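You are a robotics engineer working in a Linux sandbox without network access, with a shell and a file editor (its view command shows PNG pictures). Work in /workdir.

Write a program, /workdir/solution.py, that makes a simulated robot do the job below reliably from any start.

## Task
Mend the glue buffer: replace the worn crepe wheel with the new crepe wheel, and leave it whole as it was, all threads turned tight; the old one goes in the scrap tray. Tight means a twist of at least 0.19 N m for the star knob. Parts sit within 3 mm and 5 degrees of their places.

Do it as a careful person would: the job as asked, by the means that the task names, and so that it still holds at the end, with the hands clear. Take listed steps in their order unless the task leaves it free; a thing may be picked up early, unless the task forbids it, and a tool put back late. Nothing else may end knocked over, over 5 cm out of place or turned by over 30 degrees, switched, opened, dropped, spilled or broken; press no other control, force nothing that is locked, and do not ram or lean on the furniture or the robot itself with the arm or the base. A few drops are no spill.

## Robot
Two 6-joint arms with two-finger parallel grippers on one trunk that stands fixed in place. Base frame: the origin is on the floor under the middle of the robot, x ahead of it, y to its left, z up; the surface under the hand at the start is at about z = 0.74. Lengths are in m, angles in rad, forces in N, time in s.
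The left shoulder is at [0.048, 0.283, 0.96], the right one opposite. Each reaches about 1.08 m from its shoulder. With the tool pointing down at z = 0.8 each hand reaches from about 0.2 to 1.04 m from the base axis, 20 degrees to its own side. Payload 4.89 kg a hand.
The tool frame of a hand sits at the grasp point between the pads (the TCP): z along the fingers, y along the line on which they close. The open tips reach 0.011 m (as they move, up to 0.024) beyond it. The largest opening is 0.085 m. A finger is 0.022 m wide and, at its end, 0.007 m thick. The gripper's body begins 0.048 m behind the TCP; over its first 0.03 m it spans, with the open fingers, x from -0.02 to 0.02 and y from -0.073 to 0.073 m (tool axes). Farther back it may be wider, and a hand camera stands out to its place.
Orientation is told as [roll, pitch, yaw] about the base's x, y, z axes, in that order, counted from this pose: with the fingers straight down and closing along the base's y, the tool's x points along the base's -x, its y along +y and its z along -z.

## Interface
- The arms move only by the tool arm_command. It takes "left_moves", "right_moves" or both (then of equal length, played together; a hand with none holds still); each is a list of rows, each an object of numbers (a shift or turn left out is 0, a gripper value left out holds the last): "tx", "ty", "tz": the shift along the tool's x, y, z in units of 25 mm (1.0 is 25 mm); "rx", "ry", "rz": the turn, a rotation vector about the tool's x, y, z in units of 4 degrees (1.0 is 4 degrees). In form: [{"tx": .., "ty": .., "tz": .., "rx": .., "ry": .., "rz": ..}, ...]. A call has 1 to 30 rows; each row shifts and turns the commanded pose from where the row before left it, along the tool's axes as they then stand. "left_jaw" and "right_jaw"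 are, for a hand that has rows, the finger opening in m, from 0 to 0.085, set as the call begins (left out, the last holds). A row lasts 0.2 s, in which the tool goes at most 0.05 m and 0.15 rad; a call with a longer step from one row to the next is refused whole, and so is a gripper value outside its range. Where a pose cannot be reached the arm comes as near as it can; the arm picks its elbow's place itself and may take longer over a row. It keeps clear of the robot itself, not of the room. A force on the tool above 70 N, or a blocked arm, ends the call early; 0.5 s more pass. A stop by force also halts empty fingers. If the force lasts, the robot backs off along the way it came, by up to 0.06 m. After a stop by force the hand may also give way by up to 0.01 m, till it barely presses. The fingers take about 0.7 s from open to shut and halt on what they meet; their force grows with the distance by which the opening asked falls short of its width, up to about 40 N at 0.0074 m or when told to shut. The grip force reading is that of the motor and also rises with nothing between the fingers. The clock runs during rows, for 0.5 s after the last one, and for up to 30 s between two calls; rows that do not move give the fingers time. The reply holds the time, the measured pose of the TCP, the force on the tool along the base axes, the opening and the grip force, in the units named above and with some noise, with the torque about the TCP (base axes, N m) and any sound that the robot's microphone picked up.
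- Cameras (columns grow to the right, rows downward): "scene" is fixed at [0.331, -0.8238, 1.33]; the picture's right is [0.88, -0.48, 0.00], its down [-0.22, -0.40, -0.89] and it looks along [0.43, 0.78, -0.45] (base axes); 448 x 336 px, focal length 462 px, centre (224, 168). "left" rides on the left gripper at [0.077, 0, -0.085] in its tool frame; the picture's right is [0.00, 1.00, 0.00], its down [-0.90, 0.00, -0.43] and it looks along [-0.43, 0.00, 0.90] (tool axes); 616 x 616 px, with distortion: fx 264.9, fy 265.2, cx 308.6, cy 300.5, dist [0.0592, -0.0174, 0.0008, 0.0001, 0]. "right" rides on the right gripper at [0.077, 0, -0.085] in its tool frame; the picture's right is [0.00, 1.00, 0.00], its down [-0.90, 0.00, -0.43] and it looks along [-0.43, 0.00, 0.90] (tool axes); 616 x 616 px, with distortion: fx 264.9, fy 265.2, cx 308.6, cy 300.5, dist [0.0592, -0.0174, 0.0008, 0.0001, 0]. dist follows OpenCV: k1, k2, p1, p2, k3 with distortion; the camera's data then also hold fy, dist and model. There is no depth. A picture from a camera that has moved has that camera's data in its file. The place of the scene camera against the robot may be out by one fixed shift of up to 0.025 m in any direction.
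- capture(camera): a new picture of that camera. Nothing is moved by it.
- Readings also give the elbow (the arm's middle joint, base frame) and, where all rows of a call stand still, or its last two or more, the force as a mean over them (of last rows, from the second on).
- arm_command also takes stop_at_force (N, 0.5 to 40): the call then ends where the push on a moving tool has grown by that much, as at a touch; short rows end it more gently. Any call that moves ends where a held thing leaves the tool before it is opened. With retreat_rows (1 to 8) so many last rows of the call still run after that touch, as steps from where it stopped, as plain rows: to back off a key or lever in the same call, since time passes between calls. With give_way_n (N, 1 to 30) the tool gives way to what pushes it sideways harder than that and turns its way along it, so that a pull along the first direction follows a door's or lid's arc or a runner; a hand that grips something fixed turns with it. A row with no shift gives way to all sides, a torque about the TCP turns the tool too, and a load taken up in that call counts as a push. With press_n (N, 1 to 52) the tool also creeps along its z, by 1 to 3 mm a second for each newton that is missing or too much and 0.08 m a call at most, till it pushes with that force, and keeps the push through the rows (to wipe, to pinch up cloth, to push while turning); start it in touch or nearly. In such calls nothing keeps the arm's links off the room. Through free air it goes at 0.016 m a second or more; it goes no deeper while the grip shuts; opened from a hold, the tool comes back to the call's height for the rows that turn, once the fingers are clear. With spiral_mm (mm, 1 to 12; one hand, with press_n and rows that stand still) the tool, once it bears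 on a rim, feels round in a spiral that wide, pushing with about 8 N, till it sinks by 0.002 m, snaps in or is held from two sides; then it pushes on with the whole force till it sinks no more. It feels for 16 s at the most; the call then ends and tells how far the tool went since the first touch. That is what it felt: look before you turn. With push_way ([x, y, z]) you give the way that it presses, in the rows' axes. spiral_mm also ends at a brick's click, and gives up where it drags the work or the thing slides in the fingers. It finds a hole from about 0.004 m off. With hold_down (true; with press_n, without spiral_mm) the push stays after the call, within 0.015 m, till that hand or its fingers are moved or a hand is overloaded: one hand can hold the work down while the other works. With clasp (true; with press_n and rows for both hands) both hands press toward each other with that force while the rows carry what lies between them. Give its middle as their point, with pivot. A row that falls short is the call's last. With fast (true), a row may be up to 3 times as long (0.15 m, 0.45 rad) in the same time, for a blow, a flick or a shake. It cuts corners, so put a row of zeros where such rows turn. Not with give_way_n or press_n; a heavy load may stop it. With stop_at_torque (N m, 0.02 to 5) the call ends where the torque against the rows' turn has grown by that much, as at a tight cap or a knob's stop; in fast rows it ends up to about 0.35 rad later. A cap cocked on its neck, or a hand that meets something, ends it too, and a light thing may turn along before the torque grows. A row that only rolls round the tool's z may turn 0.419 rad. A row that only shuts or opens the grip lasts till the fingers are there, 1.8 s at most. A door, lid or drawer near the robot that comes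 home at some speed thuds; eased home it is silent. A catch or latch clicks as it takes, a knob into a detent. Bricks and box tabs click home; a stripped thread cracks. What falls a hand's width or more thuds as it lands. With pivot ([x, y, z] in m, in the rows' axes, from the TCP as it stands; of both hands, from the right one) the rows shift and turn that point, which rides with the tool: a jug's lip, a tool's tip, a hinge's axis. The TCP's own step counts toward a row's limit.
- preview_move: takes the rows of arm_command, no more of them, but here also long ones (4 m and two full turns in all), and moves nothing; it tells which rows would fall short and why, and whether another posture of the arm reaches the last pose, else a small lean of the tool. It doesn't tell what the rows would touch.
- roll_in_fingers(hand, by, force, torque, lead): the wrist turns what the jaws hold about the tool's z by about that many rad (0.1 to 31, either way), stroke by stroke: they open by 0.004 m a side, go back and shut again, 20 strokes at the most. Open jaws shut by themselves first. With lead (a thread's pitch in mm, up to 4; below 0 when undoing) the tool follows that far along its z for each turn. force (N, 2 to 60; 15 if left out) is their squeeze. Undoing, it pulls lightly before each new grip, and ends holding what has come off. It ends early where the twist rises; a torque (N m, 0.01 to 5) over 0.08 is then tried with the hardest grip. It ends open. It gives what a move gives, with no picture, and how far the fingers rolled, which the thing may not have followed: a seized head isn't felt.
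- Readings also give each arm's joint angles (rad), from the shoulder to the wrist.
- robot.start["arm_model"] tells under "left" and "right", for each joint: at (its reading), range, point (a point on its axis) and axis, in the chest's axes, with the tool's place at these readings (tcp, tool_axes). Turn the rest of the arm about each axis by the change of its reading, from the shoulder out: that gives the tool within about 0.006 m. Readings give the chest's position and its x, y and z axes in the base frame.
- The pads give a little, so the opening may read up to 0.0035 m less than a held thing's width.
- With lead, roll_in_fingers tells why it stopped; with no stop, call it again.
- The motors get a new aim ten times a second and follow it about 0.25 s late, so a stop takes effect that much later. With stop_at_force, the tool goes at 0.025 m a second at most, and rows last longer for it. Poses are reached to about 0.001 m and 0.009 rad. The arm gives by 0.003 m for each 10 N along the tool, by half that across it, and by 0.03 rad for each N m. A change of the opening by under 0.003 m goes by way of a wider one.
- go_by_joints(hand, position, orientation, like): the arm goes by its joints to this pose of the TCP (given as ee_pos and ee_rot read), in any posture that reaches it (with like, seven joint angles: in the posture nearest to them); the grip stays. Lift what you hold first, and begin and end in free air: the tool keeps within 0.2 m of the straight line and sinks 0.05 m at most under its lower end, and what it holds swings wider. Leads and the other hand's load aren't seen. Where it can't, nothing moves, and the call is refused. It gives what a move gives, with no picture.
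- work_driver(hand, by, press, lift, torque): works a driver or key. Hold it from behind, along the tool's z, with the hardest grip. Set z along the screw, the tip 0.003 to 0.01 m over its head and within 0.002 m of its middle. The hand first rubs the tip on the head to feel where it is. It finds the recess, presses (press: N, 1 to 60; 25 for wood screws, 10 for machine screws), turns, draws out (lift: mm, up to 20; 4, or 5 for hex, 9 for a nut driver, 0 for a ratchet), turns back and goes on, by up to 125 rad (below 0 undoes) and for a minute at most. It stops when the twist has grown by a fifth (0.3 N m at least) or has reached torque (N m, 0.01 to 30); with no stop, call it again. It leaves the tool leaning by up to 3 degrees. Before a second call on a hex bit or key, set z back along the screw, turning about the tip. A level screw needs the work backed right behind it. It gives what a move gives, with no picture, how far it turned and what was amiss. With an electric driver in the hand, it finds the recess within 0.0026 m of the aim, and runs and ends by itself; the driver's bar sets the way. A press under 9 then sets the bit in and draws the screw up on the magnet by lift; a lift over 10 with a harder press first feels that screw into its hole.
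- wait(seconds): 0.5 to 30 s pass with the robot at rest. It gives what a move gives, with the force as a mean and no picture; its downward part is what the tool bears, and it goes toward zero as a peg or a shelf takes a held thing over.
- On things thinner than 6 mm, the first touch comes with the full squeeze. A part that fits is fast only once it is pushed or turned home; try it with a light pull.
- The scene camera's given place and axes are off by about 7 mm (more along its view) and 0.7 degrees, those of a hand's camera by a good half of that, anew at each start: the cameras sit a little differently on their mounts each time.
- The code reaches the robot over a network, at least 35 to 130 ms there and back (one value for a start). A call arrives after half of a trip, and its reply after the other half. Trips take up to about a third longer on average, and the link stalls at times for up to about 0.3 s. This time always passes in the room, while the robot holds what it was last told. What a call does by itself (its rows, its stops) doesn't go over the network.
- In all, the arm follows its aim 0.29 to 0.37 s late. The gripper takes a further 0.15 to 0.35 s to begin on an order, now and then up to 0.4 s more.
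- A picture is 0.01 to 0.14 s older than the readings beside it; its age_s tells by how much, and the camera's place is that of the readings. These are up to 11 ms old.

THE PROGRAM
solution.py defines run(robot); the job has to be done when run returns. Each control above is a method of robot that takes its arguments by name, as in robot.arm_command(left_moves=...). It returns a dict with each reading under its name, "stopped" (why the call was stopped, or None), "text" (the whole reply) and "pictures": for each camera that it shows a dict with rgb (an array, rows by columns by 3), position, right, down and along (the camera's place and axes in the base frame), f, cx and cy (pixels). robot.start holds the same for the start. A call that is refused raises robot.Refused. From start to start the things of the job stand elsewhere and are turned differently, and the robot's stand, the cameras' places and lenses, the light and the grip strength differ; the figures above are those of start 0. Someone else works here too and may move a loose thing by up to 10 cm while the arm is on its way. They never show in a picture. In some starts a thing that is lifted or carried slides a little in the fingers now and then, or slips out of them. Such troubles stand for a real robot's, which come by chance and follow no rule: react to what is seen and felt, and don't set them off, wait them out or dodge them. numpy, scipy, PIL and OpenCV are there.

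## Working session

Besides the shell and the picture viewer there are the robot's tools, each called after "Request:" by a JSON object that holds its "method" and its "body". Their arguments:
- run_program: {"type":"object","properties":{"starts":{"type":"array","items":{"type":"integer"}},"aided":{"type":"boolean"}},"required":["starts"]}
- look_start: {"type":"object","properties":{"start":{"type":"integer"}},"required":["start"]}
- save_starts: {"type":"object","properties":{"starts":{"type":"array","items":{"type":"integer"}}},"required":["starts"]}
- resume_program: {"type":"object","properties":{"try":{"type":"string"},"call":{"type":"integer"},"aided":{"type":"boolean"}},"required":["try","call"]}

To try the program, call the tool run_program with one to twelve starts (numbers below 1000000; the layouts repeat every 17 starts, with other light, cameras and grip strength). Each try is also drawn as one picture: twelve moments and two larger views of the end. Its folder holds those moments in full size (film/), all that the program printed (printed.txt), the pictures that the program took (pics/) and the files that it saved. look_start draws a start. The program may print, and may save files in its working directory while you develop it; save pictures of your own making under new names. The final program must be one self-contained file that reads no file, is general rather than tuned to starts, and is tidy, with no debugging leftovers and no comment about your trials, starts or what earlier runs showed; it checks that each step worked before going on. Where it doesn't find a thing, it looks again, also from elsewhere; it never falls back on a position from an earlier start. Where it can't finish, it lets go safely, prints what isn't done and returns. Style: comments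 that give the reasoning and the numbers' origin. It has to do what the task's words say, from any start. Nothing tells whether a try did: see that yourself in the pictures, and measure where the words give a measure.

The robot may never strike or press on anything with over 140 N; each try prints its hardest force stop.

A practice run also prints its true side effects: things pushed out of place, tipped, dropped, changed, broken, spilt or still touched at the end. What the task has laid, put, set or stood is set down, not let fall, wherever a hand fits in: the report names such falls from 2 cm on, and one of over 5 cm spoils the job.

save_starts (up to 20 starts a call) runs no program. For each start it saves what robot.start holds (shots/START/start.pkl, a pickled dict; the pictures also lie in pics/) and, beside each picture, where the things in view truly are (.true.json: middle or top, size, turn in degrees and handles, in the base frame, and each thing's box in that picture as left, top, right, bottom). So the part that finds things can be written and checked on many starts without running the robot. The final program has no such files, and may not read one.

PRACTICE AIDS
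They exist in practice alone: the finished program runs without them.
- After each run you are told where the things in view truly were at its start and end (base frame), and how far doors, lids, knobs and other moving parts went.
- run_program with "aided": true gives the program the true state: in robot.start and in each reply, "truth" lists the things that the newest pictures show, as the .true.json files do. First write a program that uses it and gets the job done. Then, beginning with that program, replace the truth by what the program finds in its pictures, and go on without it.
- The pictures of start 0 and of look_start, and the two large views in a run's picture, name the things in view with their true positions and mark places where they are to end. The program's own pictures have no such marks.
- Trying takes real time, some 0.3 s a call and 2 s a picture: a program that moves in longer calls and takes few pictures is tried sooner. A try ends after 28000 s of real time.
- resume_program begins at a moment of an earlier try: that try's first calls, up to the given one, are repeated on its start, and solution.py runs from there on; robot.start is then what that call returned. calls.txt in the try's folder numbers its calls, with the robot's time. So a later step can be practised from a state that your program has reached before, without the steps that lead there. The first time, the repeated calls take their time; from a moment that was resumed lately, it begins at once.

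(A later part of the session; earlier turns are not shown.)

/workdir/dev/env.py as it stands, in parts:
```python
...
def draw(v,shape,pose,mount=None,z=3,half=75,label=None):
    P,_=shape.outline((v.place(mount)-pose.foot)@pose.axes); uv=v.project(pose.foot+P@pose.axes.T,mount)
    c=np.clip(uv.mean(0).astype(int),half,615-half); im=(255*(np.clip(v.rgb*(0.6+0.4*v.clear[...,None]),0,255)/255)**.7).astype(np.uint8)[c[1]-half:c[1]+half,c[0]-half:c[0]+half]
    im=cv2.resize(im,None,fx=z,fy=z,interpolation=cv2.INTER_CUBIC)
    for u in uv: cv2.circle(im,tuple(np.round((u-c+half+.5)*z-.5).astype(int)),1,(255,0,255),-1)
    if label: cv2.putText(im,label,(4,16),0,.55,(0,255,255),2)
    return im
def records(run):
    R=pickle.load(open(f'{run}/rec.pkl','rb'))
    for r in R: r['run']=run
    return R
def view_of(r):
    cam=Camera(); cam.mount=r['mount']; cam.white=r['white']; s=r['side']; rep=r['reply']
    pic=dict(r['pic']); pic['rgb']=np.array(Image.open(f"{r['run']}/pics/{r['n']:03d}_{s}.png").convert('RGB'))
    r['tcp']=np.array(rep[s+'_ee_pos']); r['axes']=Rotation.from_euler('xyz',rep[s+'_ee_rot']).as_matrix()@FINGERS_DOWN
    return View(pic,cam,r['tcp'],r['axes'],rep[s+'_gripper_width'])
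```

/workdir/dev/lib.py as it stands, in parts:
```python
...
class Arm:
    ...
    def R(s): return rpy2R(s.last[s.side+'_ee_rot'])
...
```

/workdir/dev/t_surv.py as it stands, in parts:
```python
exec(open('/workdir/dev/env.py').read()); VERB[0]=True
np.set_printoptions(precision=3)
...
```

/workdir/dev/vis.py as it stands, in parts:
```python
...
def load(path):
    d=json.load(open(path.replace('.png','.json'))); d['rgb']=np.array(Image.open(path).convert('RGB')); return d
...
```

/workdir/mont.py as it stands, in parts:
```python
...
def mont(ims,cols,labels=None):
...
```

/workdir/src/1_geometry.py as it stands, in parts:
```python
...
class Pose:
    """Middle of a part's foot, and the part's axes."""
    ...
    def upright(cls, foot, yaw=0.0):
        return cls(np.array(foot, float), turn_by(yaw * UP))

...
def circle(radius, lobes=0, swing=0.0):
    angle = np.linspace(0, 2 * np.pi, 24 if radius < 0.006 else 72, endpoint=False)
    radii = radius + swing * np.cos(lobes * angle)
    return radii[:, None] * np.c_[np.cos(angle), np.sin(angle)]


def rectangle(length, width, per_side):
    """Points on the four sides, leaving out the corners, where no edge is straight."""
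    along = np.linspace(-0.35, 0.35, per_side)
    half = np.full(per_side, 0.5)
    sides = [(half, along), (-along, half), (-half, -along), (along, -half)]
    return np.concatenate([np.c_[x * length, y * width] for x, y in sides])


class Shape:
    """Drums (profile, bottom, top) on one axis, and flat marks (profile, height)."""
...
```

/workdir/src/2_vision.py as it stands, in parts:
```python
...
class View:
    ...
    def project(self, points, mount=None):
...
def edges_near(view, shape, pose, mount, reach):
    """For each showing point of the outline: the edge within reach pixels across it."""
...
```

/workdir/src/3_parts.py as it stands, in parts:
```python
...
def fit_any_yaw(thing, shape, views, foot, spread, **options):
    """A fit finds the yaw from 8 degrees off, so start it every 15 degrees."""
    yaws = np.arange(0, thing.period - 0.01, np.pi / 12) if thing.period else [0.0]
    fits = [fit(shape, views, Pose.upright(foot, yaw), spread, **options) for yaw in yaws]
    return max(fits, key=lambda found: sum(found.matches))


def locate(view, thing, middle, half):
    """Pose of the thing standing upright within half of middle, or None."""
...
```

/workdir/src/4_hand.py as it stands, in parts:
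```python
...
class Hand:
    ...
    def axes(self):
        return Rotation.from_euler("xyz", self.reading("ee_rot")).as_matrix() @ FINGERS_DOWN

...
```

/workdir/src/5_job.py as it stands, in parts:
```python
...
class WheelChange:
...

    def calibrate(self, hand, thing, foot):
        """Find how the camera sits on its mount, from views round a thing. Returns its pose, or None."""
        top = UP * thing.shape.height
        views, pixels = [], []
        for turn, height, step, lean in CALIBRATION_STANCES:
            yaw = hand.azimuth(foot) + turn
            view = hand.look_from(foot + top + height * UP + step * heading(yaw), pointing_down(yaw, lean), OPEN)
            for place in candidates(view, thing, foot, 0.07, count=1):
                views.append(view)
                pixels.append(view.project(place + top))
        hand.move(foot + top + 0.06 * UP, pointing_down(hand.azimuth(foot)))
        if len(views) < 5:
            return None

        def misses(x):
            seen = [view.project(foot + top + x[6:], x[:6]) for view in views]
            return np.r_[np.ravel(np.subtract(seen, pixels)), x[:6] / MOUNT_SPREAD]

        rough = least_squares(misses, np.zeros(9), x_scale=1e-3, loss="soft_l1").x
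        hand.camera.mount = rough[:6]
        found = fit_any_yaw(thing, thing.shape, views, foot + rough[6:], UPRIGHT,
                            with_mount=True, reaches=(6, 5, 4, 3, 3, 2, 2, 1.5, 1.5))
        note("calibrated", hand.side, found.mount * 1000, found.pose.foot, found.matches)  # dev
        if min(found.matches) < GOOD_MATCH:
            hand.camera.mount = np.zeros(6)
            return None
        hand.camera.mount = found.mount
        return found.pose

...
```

```bash
cd /workdir && python - <<'E'
import pickle,numpy as np
from scipy.spatial.transform import Rotation as Rot
np.set_printoptions(precision=1,suppress=True,formatter={'float':lambda x:f'{x:5.1f}'})
A=pickle.load(open('runs/012_start0/L.pkl','rb'));B=pickle.load(open('runs/012_start6/L.pkl','rb'))
for a,b in zip(A,B):
    print(f'{a[0]:8}',*[f'{(p-pc)*1000} {Rot.from_matrix(R@Rc.T).as_rotvec()*1000}  |' for t,pc,Rc,p,R,j in (a,b)])
E
```

```text
start    [  0.0   0.0   0.0] [  0.0   0.0   0.0]  | [  0.0   0.0   0.0] [  0.0   0.0   0.0]  |
go       [ -1.2  -0.8  -0.8] [  0.0   0.0   0.0]  | [ -1.7   1.9  -2.4] [  0.0  -2.0   0.0]  |
small    [ -1.2  -0.8  -1.2] [  0.0   0.0   0.0]  | [ -2.0   0.5  -2.4] [  0.0  -2.0   0.0]  |
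small    [ -0.4   0.2  -0.7] [  0.0   0.0   0.0]  | [ -1.8   1.7  -1.5] [  0.0  -2.0   0.0]  |
small    [ -0.6   0.1  -0.7] [  0.0   0.0   0.0]  | [ -0.9   0.6   0.1] [  0.0  -2.0   0.0]  |
small    [  0.0   1.1  -0.1] [  0.0   0.0   0.0]  | [ -0.8   0.4  -0.2] [  0.0  -2.0   0.0]  |
small    [  0.7   0.4  -0.1] [  0.0   0.0   0.0]  | [  0.2  -0.4  -1.2] [  0.0  -2.0   0.0]  |
small    [  0.5   0.8  -0.3] [  0.0   0.0   0.0]  | [  0.1  -1.4  -1.0] [  0.0  -2.0   0.0]  |
small    [  0.6   0.5  -0.2] [  0.0   0.0   0.0]  | [ -1.0  -0.4  -1.0] [  0.0  -2.0   0.0]  |
small    [  0.1  -0.1   0.0] [  0.0   0.0   0.0]  | [ -0.9   0.7  -0.3] [  0.0  -2.0   0.0]  |
small    [ -0.1  -0.2  -1.0] [  0.0   0.0   0.0]  | [ -0.2  -0.5  -0.1] [  0.0  -2.0   0.0]  |
small    [  0.5   0.7   0.0] [  0.0   0.0   0.0]  | [ -0.1  -0.4  -0.2] [  0.0  -2.0   0.0]  |
small    [  0.5   0.6   0.1] [  0.0   0.0   0.0]  | [ -0.9  -0.6   0.1] [  0.0  -2.0   0.0]  |
small    [  0.2  -0.2   0.2] [  0.0   0.0   0.0]  | [ -1.0  -0.2  -0.6] [  0.0  -2.0   0.0]  |
down     [  0.2  -0.1   0.4] [  0.0   0.0   0.0]  | [ -1.0   0.8  -0.7] [  0.0  -2.0   0.0]  |
down     [  0.2  -0.3  -0.6] [  0.0   0.0   0.0]  | [ -1.2   0.7  -0.6] [  0.0  -2.0   0.0]  |
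down     [  0.1  -0.1   0.3] [  0.0   0.0   0.0]  | [ -1.0   0.5  -0.6] [  0.0  -2.0   0.0]  |
down     [  0.1  -0.4   0.2] [  0.0   0.0   0.0]  | [  0.0  -0.3  -0.4] [  0.0  -2.0   0.0]  |
down     [  0.1  -0.1   0.1] [  0.0   0.0   0.0]  | [ -0.1  -0.3  -0.5] [  0.0  -2.0   0.0]  |
down     [  0.2  -0.2   0.0] [  0.0   0.0   0.0]  | [  0.1   0.7  -0.6] [  0.0  -2.0   0.0]  |
down     [ -0.1   0.2  -0.3] [  0.0   0.0   0.0]  | [  0.0  -0.2  -1.6] [  0.0  -2.0   0.0]  |
down     [  0.0  -0.3   0.0] [  0.0   0.0   0.0]  | [  0.0  -0.4  -0.6] [  0.0  -2.0   0.0]  |
down     [ -0.1  -0.1  -0.1] [  0.0   0.0   0.0]  | [  0.0  -0.3  -0.5] [  0.0  -2.0   0.0]  |
down     [  0.4   0.5   0.2] [  0.0   0.0   0.0]  | [  0.1  -1.2  -0.6] [  0.0  -2.0   0.0]  |
down     [  0.4   0.4   0.2] [  0.0   0.0   0.0]  | [  1.0  -0.1   0.4] [  0.0  -2.0   0.0]  |
down     [  0.3   0.4   0.1] [  0.0   0.0   0.0]  | [  0.7  -0.2   0.6] [  0.0  -2.0   0.0]  |
tiny     [  0.3   0.4   0.8] [  0.0   0.0   0.0]  | [ -0.1  -0.3   0.1] [  0.0  -2.0   0.0]  |
tiny     [  0.4   0.4   0.5] [  0.0   0.0   0.0]  | [  0.2   0.7  -0.3] [  0.0  -2.0   0.0]  |
tiny     [  0.4   0.4   0.2] [  0.0   0.0   0.0]  | [  0.2   0.6   0.5] [  0.0  -2.0   0.0]  |
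tiny     [  0.4   0.4   1.0] [  0.0   0.0   0.0]  | [  0.0   0.7   0.3] [  0.0  -2.0   0.0]  |
tiny     [  0.3   0.5   0.4] [  0.0   0.0   0.0]  | [  0.0   0.7  -0.1] [  0.0  -2.0   0.0]  |
tiny     [  1.2   0.0   0.1] [  0.0   0.0   0.0]  | [ -1.1   1.0   0.5] [  0.0  -2.0   0.0]  |
tiny     [  1.2  -0.1   0.0] [  0.0   0.0   0.0]  | [ -1.0   1.0   0.3] [  0.0  -2.0   0.0]  |
tiny     [  0.7  -0.4   0.0] [  0.0   0.0   0.0]  | [ -1.0   1.0   1.0] [  0.0  -2.0   0.0]  |
tiny     [  0.7  -0.5  -0.3] [  0.0   0.0   0.0]  | [ -1.1  -0.2  -0.2] [  0.0  -2.0   0.0]  |
tiny     [ -0.1   0.0  -0.5] [  0.0   0.0   0.0]  | [ -1.1  -0.1  -0.6] [  0.0  -2.0   0.0]  |
big      [  0.3   0.3   0.0] [  0.0   0.0   0.0]  | [ -2.0  -0.9   0.4] [  0.0  -2.0   0.0]  |
big      [  1.1   0.6   0.8] [  0.0   0.0   0.0]  | [ -1.7  -1.3  -2.4] [  0.0  -2.0   0.0]  |
big      [ -1.2  -0.5   1.0] [  0.0   0.0   0.0]  | [  0.6   0.5   1.2] [  0.0  -2.0   0.0]  |
big      [ -0.1   0.1   0.2] [  0.0   0.0   0.0]  | [ -0.5  -0.5  -1.2] [  0.0  -2.0   0.0]  |
big      [ -0.5  -0.7  -0.9] [  0.0   0.0   0.0]  | [ -1.1   1.2  -2.2] [  0.0  -2.0   0.0]  |
big      [ -1.7   0.3  -1.0] [  0.0   0.0   0.0]  | [ -0.2  -1.8  -1.2] [  0.0  -2.0   0.0]  |
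big      [  0.0  -0.6  -0.6] [  0.0   0.0   0.0]  | [  1.2  -1.9   0.5] [  0.0  -2.0   0.0]  |
big      [  0.6   0.4   0.9] [  0.0   0.0   0.0]  | [ -3.4   0.6  -0.5] [  0.0  -2.0   0.0]  |
big      [  0.8  -0.3  -0.6] [  0.0   0.0   0.0]  | [ -2.1   0.1   0.2] [  0.0  -2.0   0.0]  |
big      [  0.6   0.9  -0.1] [  0.0   0.0   0.0]  | [ -0.2   0.7  -1.5] [  0.0  -2.0   0.0]  |
roll     [  0.5   1.0   0.0] [ -1.0   2.6   3.0]  | [ -0.5   0.1  -0.4] [ -3.2   2.6  -0.0]  |
roll     [ -0.1   0.4  -0.6] [ -0.0  -1.0  -4.0]  | [  0.5   0.0  -0.1] [ -2.0   3.0   2.0]  |
roll     [ -0.1   0.4  -0.6] [ -2.8   3.5  -2.0]  | [  0.4  -0.9   0.0] [  3.5   2.8   0.0]  |
roll     [  0.5  -0.1  -0.4] [ -0.0  -4.0  -0.0]  | [  0.2  -0.4   0.0] [ -4.0   2.0  -4.0]  |
roll     [  0.0   0.2  -0.4] [ -2.7   1.3  -4.0]  | [ -0.7  -0.2  -0.5] [  3.9   3.7   2.0]  |
roll     [ -0.2   0.4  -0.1] [  0.0   0.0   2.0]  | [  0.3  -0.2  -0.5] [ -3.0   2.0  -3.0]  |
roll     [ -0.3  -0.4   0.2] [  0.8   1.8   2.0]  | [  0.4  -0.2  -0.6] [  2.1   4.5  -4.0]  |
roll     [ -0.3   0.3   0.4] [  2.0  -1.0   0.0]  | [ -0.5   0.0   0.1] [ -0.0   0.0   2.0]  |
bigturn  [ -0.3   0.9  -0.3] [  1.9  -2.1  -2.0]  | [  1.4   0.1  -0.2] [  2.0  -0.1  -1.0]  |
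bigturn  [ -0.3  -0.4  -1.0] [ -2.0   4.0   0.0]  | [  1.0  -0.5  -0.1] [ -0.0  -0.0   3.0]  |
bigturn  [ -0.9   0.5  -0.6] [  3.7  -4.3  -6.0]  | [  0.7   0.3  -0.1] [  1.3   3.9   3.0]  |
bigturn  [  0.3  -0.2   0.6] [  0.0  -2.0   2.0]  | [ -0.7  -0.8  -0.6] [  2.0  -2.0  -2.0]  |
bigturn  [ -0.0   0.3  -0.3] [  1.8  -2.1  -4.0]  | [ -1.6   0.1  -0.8] [  2.4   5.8   1.0]  |
bigturn  [  0.6  -0.3  -1.6] [  5.0   0.0   2.0]  | [ -0.0   0.6  -0.9] [ -0.0  -2.0   0.0]  |
bigturn  [ -0.0  -0.1   1.1] [  1.8  -3.1  -2.0]  | [ -1.7   0.1   0.1] [  2.0  -0.1   3.0]  |
bigturn  [  0.5   0.4  -0.6] [ -2.0   4.0   5.0]  | [ -1.3   0.6  -0.7] [ -0.0  -0.0   0.0]  |
jaw      [  0.5   0.5  -0.5] [ -2.0   3.0   2.0]  | [ -1.2   0.6  -0.8] [ -0.0  -2.0   0.0]  |
jaw      [  0.5   0.5  -0.5] [ -2.0   3.0   2.0]  | [ -1.2   0.6  -0.8] [ -0.0  -2.0   0.0]  |
jaw      [  0.5   0.5  -0.5] [ -2.0   3.0   2.0]  | [ -1.2   0.6  -0.8] [ -0.0  -2.0   0.0]  |
jaw      [  0.5   0.5  -0.5] [ -2.0   3.0   2.0]  | [ -1.2   0.6  -0.8] [ -0.0  -2.0   0.0]  |
small    [  0.3   0.5  -0.4] [ -2.0   3.0   2.0]  | [ -1.4   0.5  -0.7] [ -0.0  -0.0   0.0]  |
small    [  0.5   0.4  -0.4] [ -2.0   3.0   2.0]  | [ -0.8   0.8  -1.9] [ -0.0  -2.0   0.0]  |
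small    [  0.2   0.5  -0.1] [ -2.0   3.0   2.0]  | [ -1.1   0.7  -1.9] [ -0.0  -0.0   0.0]  |
small    [ -0.3  -0.2  -0.4] [ -2.0   3.0   2.0]  | [ -0.9  -0.4  -2.0] [ -0.0  -2.0   0.0]  |
small    [ -1.2   0.2  -0.3] [ -2.0   3.0   2.0]  | [  0.0   0.8  -1.8] [ -0.0  -0.0   0.0]  |
small    [ -0.2  -0.1  -0.3] [ -2.0   3.0   2.0]  | [ -1.1  -0.2  -1.2] [ -0.0  -2.0   0.0]  |
feel     [  0.1  -0.1  -0.4] [ -2.0   3.0   2.0]  | [ -1.4   0.3  -0.6] [ -0.0  -2.0   0.0]  |
feel     [  0.4   0.7  -0.4] [ -2.0   3.0   2.0]  | [ -0.1   0.6  -0.9] [ -0.0  -2.0   0.0]  |
feel     [  0.3  -0.1  -0.9] [ -2.0   3.0   2.0]  | [ -0.4   0.3  -0.1] [ -0.0  -2.0   0.0]  |
feel     [  0.1   0.1  -0.2] [ -2.0   3.0   2.0]  | [ -0.3  -0.6  -1.2] [ -0.0  -2.0   0.0]  |
feel     [  0.3   0.1  -0.6] [ -2.0   3.0   2.0]  | [  0.3  -0.4  -1.4] [ -0.0  -2.0   0.0]  |
feel     [  0.2   0.3   0.3] [ -2.0   3.0   2.0]  | [  0.1   0.2   0.0] [ -0.0  -2.0   0.0]  |
```

```bash
cd /workdir && cat > dev/t_shape.py <<'E'
exec(open('/workdir/dev/env.py').read())
def resid(shape,views,F):
    c=0;n=0
    for v in views:
        P,px,ac,w=edges_near(v,shape,F.pose,F.mount,1.5); m=((v.project(F.pose.foot+P@F.pose.axes.T,F.mount)-px)*ac).sum(1)
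        c+=(w*np.log1p((m/.4)**2)).sum(); n+=w.sum()
    return c/n
sets=[];wsets=[]
for s in (0,4,6,12):
    R=records(f'runs/011_start{s}'); m=[r for r in R if r['side']=='right'][-1]
    V=[view_of(r) for r in R if 'calibrate' in r['where'] and r['side']=='right']
    for v in V: v.camera.mount=m['mount']
    sets.append((V,Pose.upright(m['spindle'],np.pi/2)))
def stack(p): return Shape([(circle(p['R']),0,p['top']),(circle(p['r'],6,p['sw']),p['kb'],.076)],[(circle(p['h']),.076)],[(0.024,.04,.052)])
p=dict(R=.042,top=.026,r=.0188,sw=.0018,kb=.060,h=.0042)
def cost(p):
    S=stack(p); out=[]
    for V,pose in sets:
        F=fit(S,V,pose,UPRIGHT,True,(2,1.5)); out.append(resid(S,V,F))
    return np.mean(out)
for it in range(2):
  for k,d in dict(R=.0002,top=.0005,r=.0002,sw=.0002,kb=.0005,h=.0002).items():
    c=[cost({**p,k:p[k]+j*d}) for j in (-1,0,1)]
    j=np.clip((c[0]-c[2])/(2*max(c[0]-2*c[1]+c[2],1e-6)),-1.5,1.5); p[k]+=j*d; print(k,np.round(c,3).tolist(),round(p[k]*1000,2))
E
time python dev/t_shape.py
```

```text
Traceback (most recent call last):
  File "/workdir/dev/t_shape.py", line 11, in <module>
    V=[view_of(r) for r in R if 'calibrate' in r['where'] and r['side']=='right']
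       ~~~~~~~^^^
  File "<string>", line 21, in view_of
FileNotFoundError: [Errno 2] No such file or directory: 'runs/011_start0/pics/006_right.png'

real	0m0.994s
user	0m0.848s
sys	0m0.139s
```

```bash
cd /workdir && cat > dev/t_show.py <<'E'
exec(open('/workdir/dev/env.py').read())
TH={t.name:t for t in (NEW_WHEEL,WORN_WHEEL,STEEL_FLANGE,STAR_KNOB)}
ims=[]
for s in (0,4,6):
    for r in records(f'runs/011_start{s}'):
        if 'check_grasp' in r['where']:
            v=view_of(r); t=TH[r['held']]; g=r['grasp']; e=Pose(r['tcp']+r['axes']@g[0],r['axes']@g[1])
            F=fit(t.shape,[v],e,LOOSE,reaches=(6,4,3,2,1.5,1.5)); ims.append(draw(v,t.shape,F.pose,half=95,z=2,label=f"{s}#{r['n']} {F.matches[0]:.2f}"))
        elif 'view_of_spindle' in r['where'] and s!=0:
            v=view_of(r); S=r['spindle']; w=r['where']
            if 'measure_shaft' in w: ims.append(draw(v,SHAFT,Pose.upright(S),half=38,z=5))
            elif 'take_off' in w and r['n']>100: ims.append(draw(v,WHEEL_ON_SPINDLE,Pose.upright(S),half=38,z=5))
Image.fromarray(mont(ims,5)).save('a.png')
E
python dev/t_show.py
```

```text
Traceback (most recent call last):
  File "/workdir/dev/t_show.py", line 7, in <module>
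    v=view_of(r); t=TH[r['held']]; g=r['grasp']; e=Pose(r['tcp']+r['axes']@g[0],r['axes']@g[1])
  File "<string>", line 21, in view_of
FileNotFoundError: [Errno 2] No such file or directory: 'runs/011_start0/pics/077_right.png'
```

View /workdir/a.png

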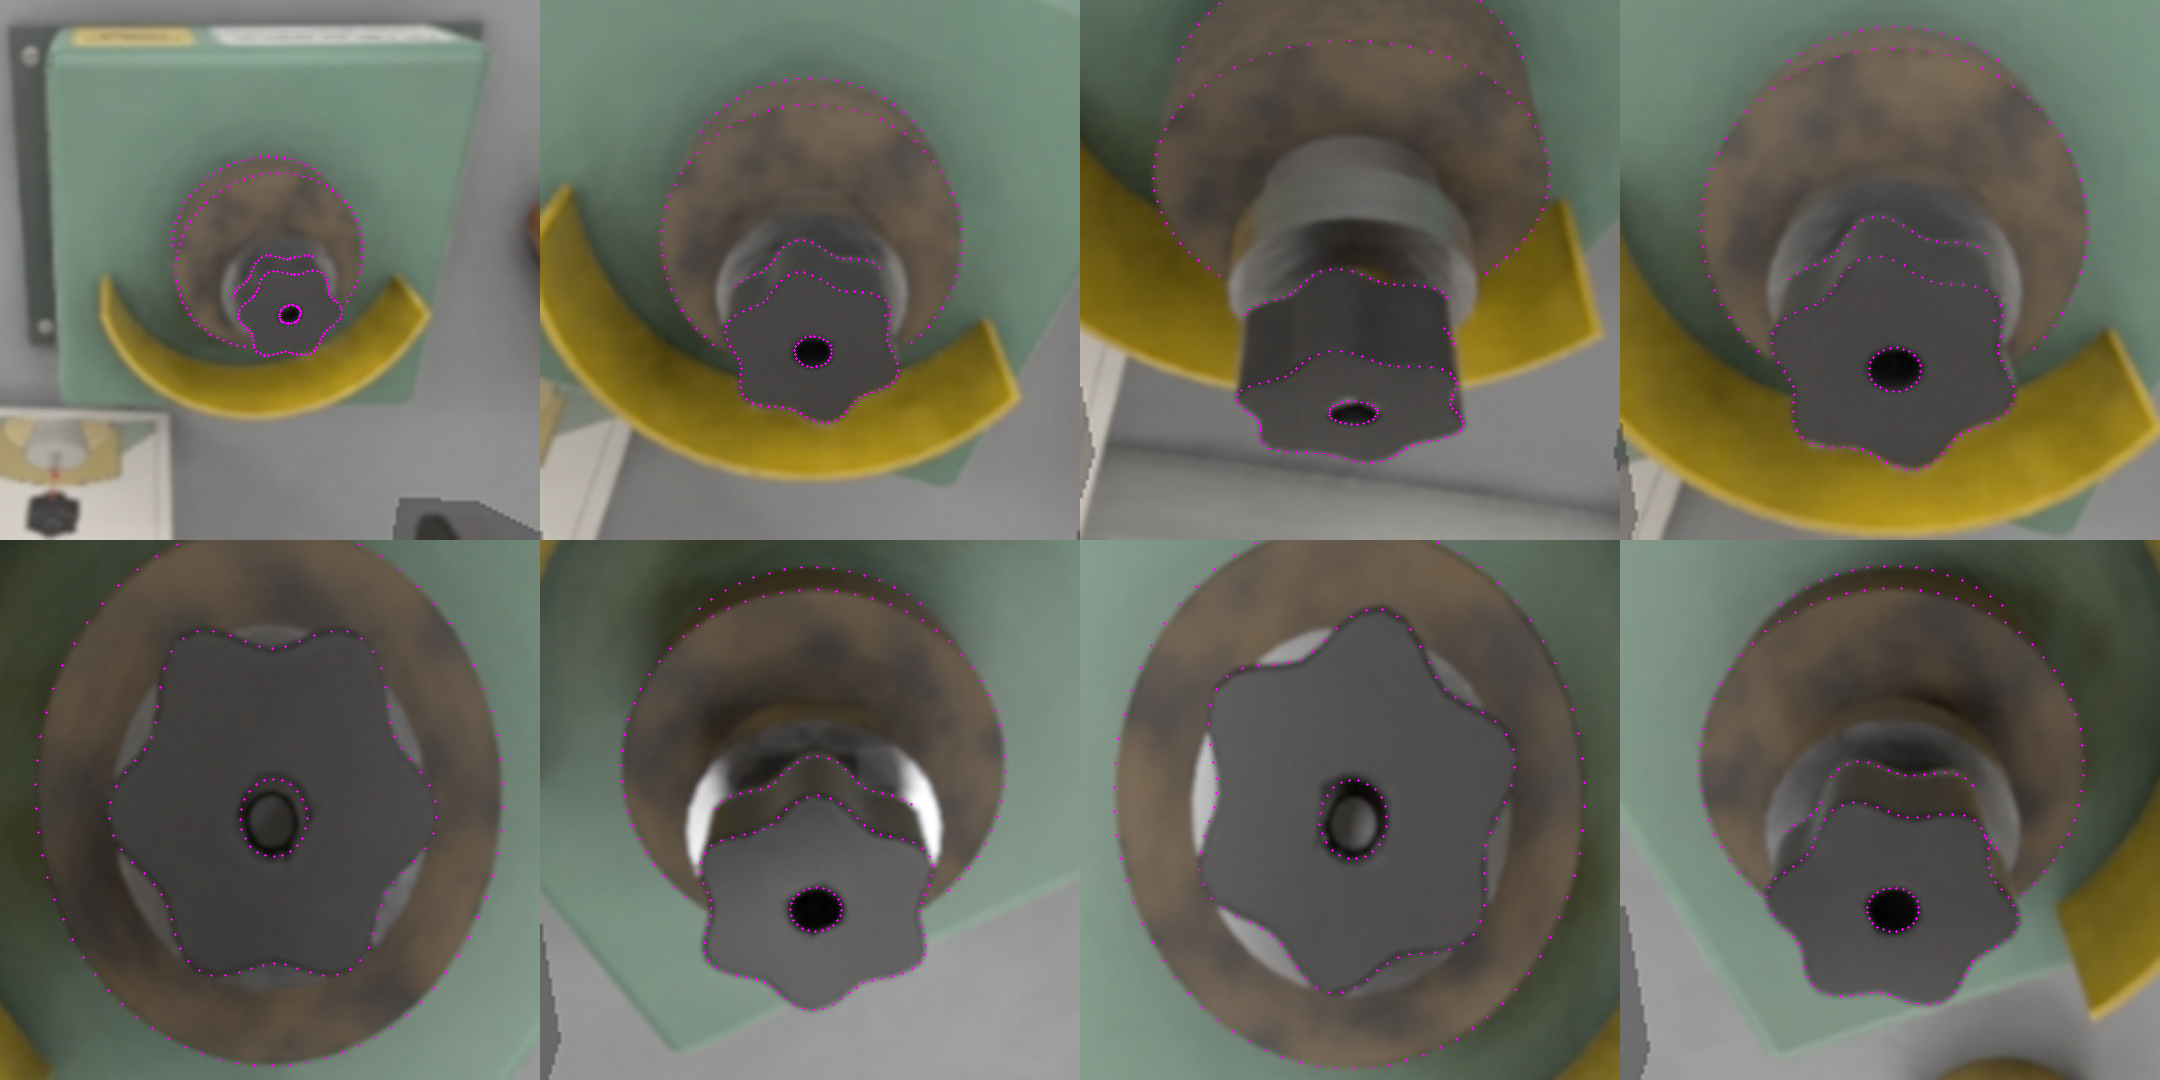

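```bash
cd /workdir && ls runs/011_start6/pics/*.png | xargs -n1 basename | tr '\n' ' '; echo; grep -o '#[0-9]* capture' runs/011_start6/log.txt | cut -d' ' -f1 | tr '\n' ' '; head -8 runs/011_start6/calls.txt | cut -c1-150
```

```text
000_left.png 000_right.png 000_scene.png 003_right.png 007_right.png 009_right.png 012_right.png 014_right.png 017_right.png 021_right.png 023_right.png 028_right.png 099_right.png 108_right.png 110_right.png 121_right.png 129_right.png 132_right.png 142_right.png 150_right.png 153_right.png 156_right.png 160_right.png 169_right.png 178_right.png 181_right.png 183_right.png 188_right.png 197_right.png 204_right.png 207_right.png 209_right.png 218_right.png 295_right.png 300_left.png 302_left.png 305_left.png 307_left.png 309_left.png 311_left.png 313_left.png 317_left.png 319_left.png 323_left.png 325_left.png 327_left.png 336_left.png 340_left.png 346_left.png 
#3 #6 #8 #10 #12 #14 #17 #19 #22 #77 #84 #86 #96 #103 #105 #114 #121 #124 #127 #130 #138 #146 #149 #151 #155 #163 #170 #173 #175 #183 #254 #258 #260 #263 #265 #267 #269 #271 #274 #276 #280 #282 #284 #292 #296 #302 1 2.3 s arm_command
2 4.8 s arm_command
3 4.9 s capture
4 9.2 s arm_command
5 10.7 s arm_command
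6 10.8 s capture
7 12.7 s arm_command
8 12.8 s capture
```

```bash
cd /workdir && python - <<'E'
p='dev/env.py'; s=open(p).read()
s=s.replace("    for r in R: r['run']=run\n","    F=[f for f in sorted(glob.glob(f'{run}/pics/*.png'),key=lambda f:int(os.path.basename(f).split('_')[0])) if '/000_' not in f]\n    assert len(F)==len(R),(len(F),len(R))\n    for r,f in zip(R,F): r['run']=run; r['file']=f\n")
s=s.replace('''f"{r['run']}/pics/{r['n']:03d}_{s}.png"''',"r['file']")
open(p,'w').write(s)
E
python dev/t_show.py; time python dev/t_shape.py
```

```text
R [0.708, 0.762, 0.871] 41.7
top [0.74, 0.711, 0.725] 26.09
r [0.762, 0.709, 0.704] 18.92
sw [0.75, 0.698, 0.728] 1.83
kb [0.685, 0.697, 0.708] 59.25
h [0.72, 0.681, 0.669] 4.39
R [0.748, 0.669, 0.658] 41.84
top [0.667, 0.652, 0.679] 26.02
r [0.713, 0.651, 0.697] 18.94
sw [0.701, 0.651, 0.687] 1.84
kb [0.654, 0.651, 0.656] 59.2
h [0.663, 0.65, 0.662] 4.39
real	0m12.704s
user	0m12.551s
sys	0m0.265s
```

View /workdir/a.png

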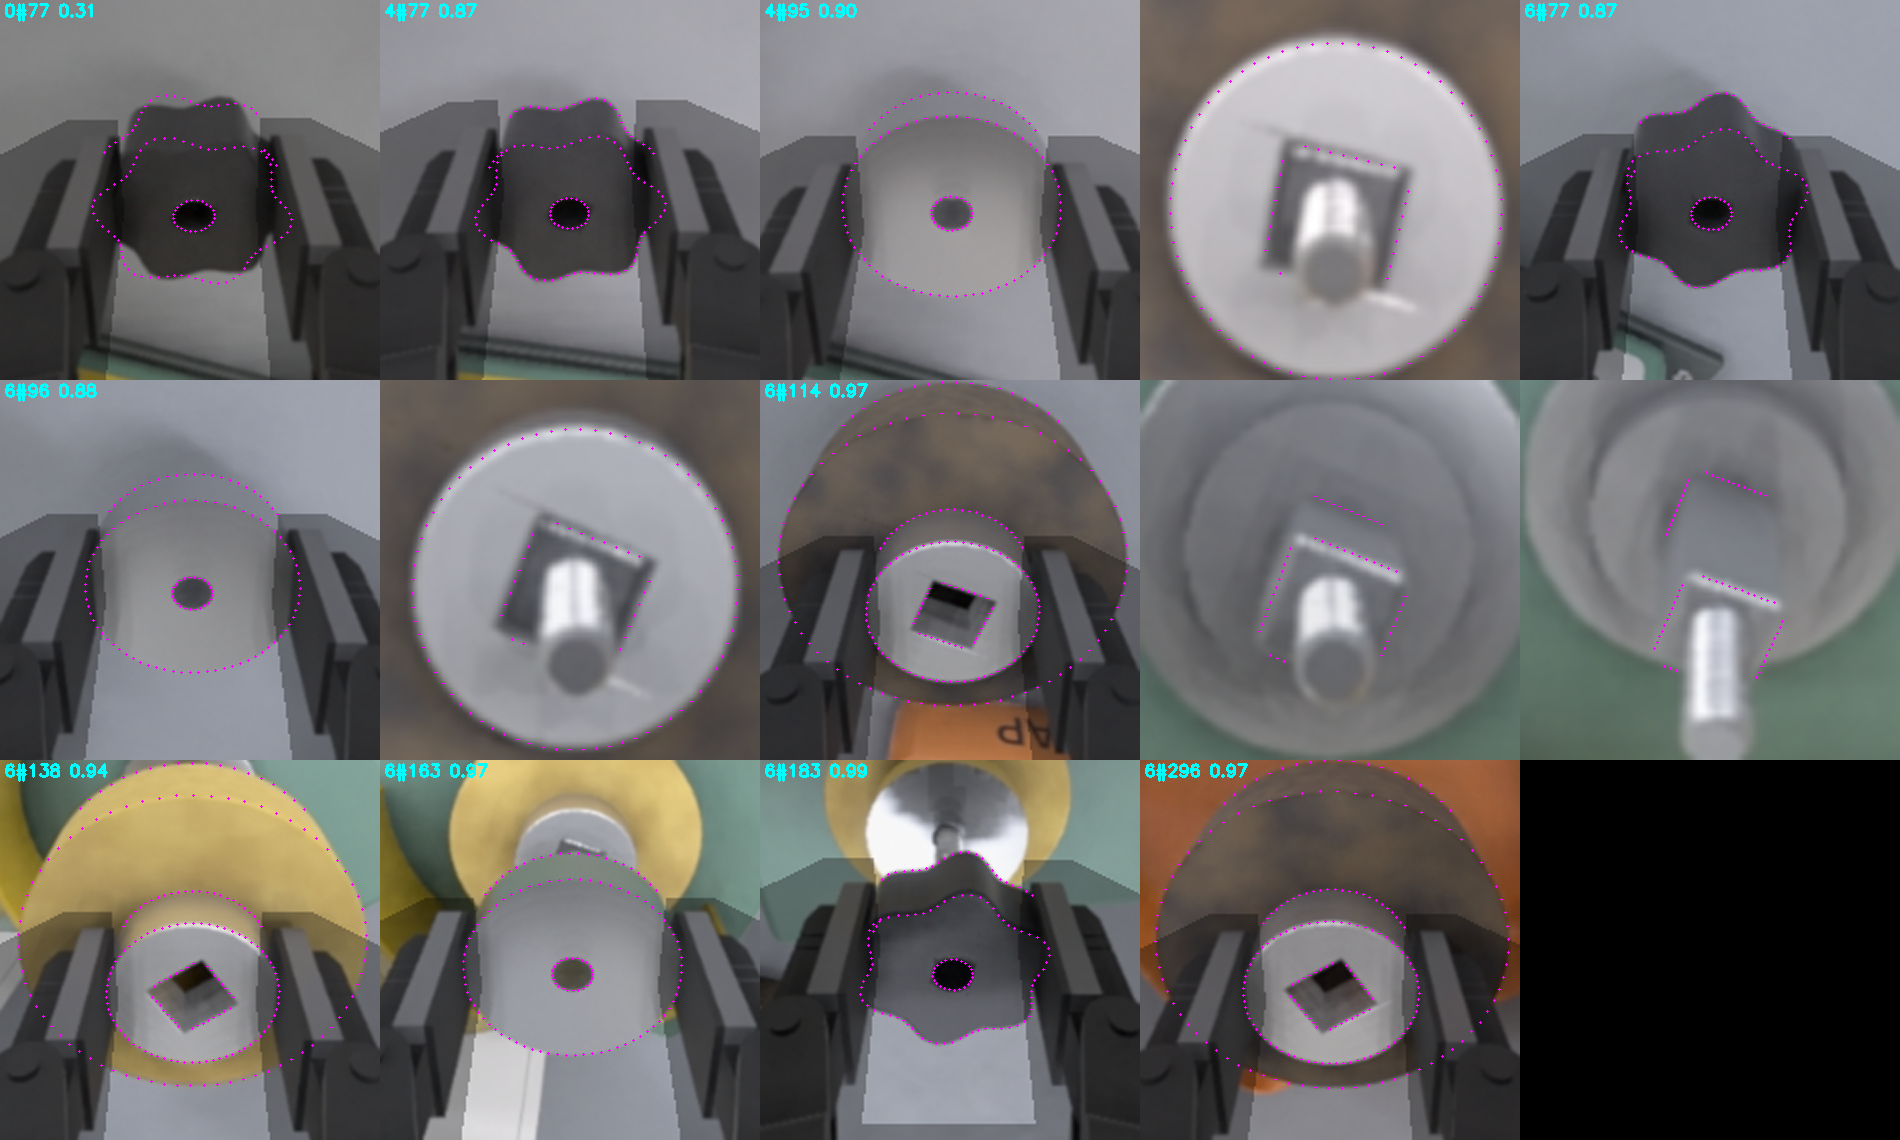

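```bash
cd /workdir && cat > dev/t_shape2.py <<'E'
exec(open('/workdir/dev/env.py').read())
def resid(shape,views,F):
    c=0;n=0
    for v in views:
        P,px,ac,w=edges_near(v,shape,F.pose,F.mount,1.5); m=((v.project(F.pose.foot+P@F.pose.axes.T,F.mount)-px)*ac).sum(1)
        c+=(w*np.log1p((m/.4)**2)).sum(); n+=w.sum()
    return c/n
def tune(make,p,D,sets):
    def cost(p):
        S=make(p); return np.mean([resid(S,V,fit(S,V,pose,sp,wm,(2,1.5))) for V,pose,sp,wm in sets])
    for it in range(3):
      for k,d in D.items():
        c=[cost({**p,k:p[k]+j*d}) for j in (-1,0,1)]
        j=np.clip((c[0]-c[2])/(2*max(c[0]-2*c[1]+c[2],1e-6)),-1.5,1.5); p[k]+=j*d
    print({k:round(v*1000,2) for k,v in p.items()},c[1])
R=records('runs/011_start6'); N={r['n']:r for r in R}
m=R[-1]['mount']; V=[view_of(r) for r in R if 'calibrate' in r['where'] and r['side']=='left']
for v in V: v.camera.mount=m
F=fit_any_yaw(WORN_WHEEL,WHEEL,V,np.array([.5379,.1678,.74]),UPRIGHT)
wheel=lambda p:Shape([(circle(p['R']),0,p['top']),(circle(p['r']),p['top'],.04)],[(rectangle(p['b'],p['b'],8),.04)])
p=dict(R=.042,top=.026,r=.019,b=.0146); D=dict(R=.0002,top=.0004,r=.0002,b=.0003)
tune(wheel,dict(p),D,[(V,F.pose,UPRIGHT,True)])
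v=view_of(N[130]); tune(wheel,dict(p),D,[([v],locate(v,NEW_WHEEL,np.array([.5,-.08,.7397]),.05),ON_SURFACE,False)])
fl=lambda p:Shape([(circle(p['R']),0,.012)],[(circle(p['h']),.012)])
tune(fl,dict(R=.024,h=.0045),dict(R=.0002,h=.0002),[([view_of(N[151]),view_of(N[155])],Pose.upright([.3648,.0634,.7397]),ON_SURFACE,False)])
for s,n in((4,104),(6,105)):
  r={r['n']:r for r in records(f'runs/011_start{s}')}[n]; v=view_of(r)
  for b in (.0146,.015,.0154):
    S=Shape([RIM,HUB],[(rectangle(b,b,8),.04)],[STUD]); F=fit(S,[v],Pose.upright(r['spindle']),ON_SURFACE); print(s,b,np.degrees(F.pose.yaw),F.matches)
E
python dev/t_shape2.py
```

```text
{'R': 41.91, 'top': 26.45, 'r': 19.11, 'b': 14.84} 0.42347184664046106
{'R': 41.83, 'top': 26.12, 'r': 19.01, 'b': 14.64} 0.2375714301002992
{'R': 23.91, 'h': 4.45} 0.11100655690235776
4 0.0146 1.1963721504285116 [0.9467456]
4 0.015 0.5245470256701908 [0.9585799]
4 0.0154 -1.0228873221340256 [0.93491125]
6 0.0146 0.8217739005492115 [0.9583179]
6 0.015 -0.013680254878385223 [0.9583798]
6 0.0154 -1.493463569939951 [0.9352941]
```

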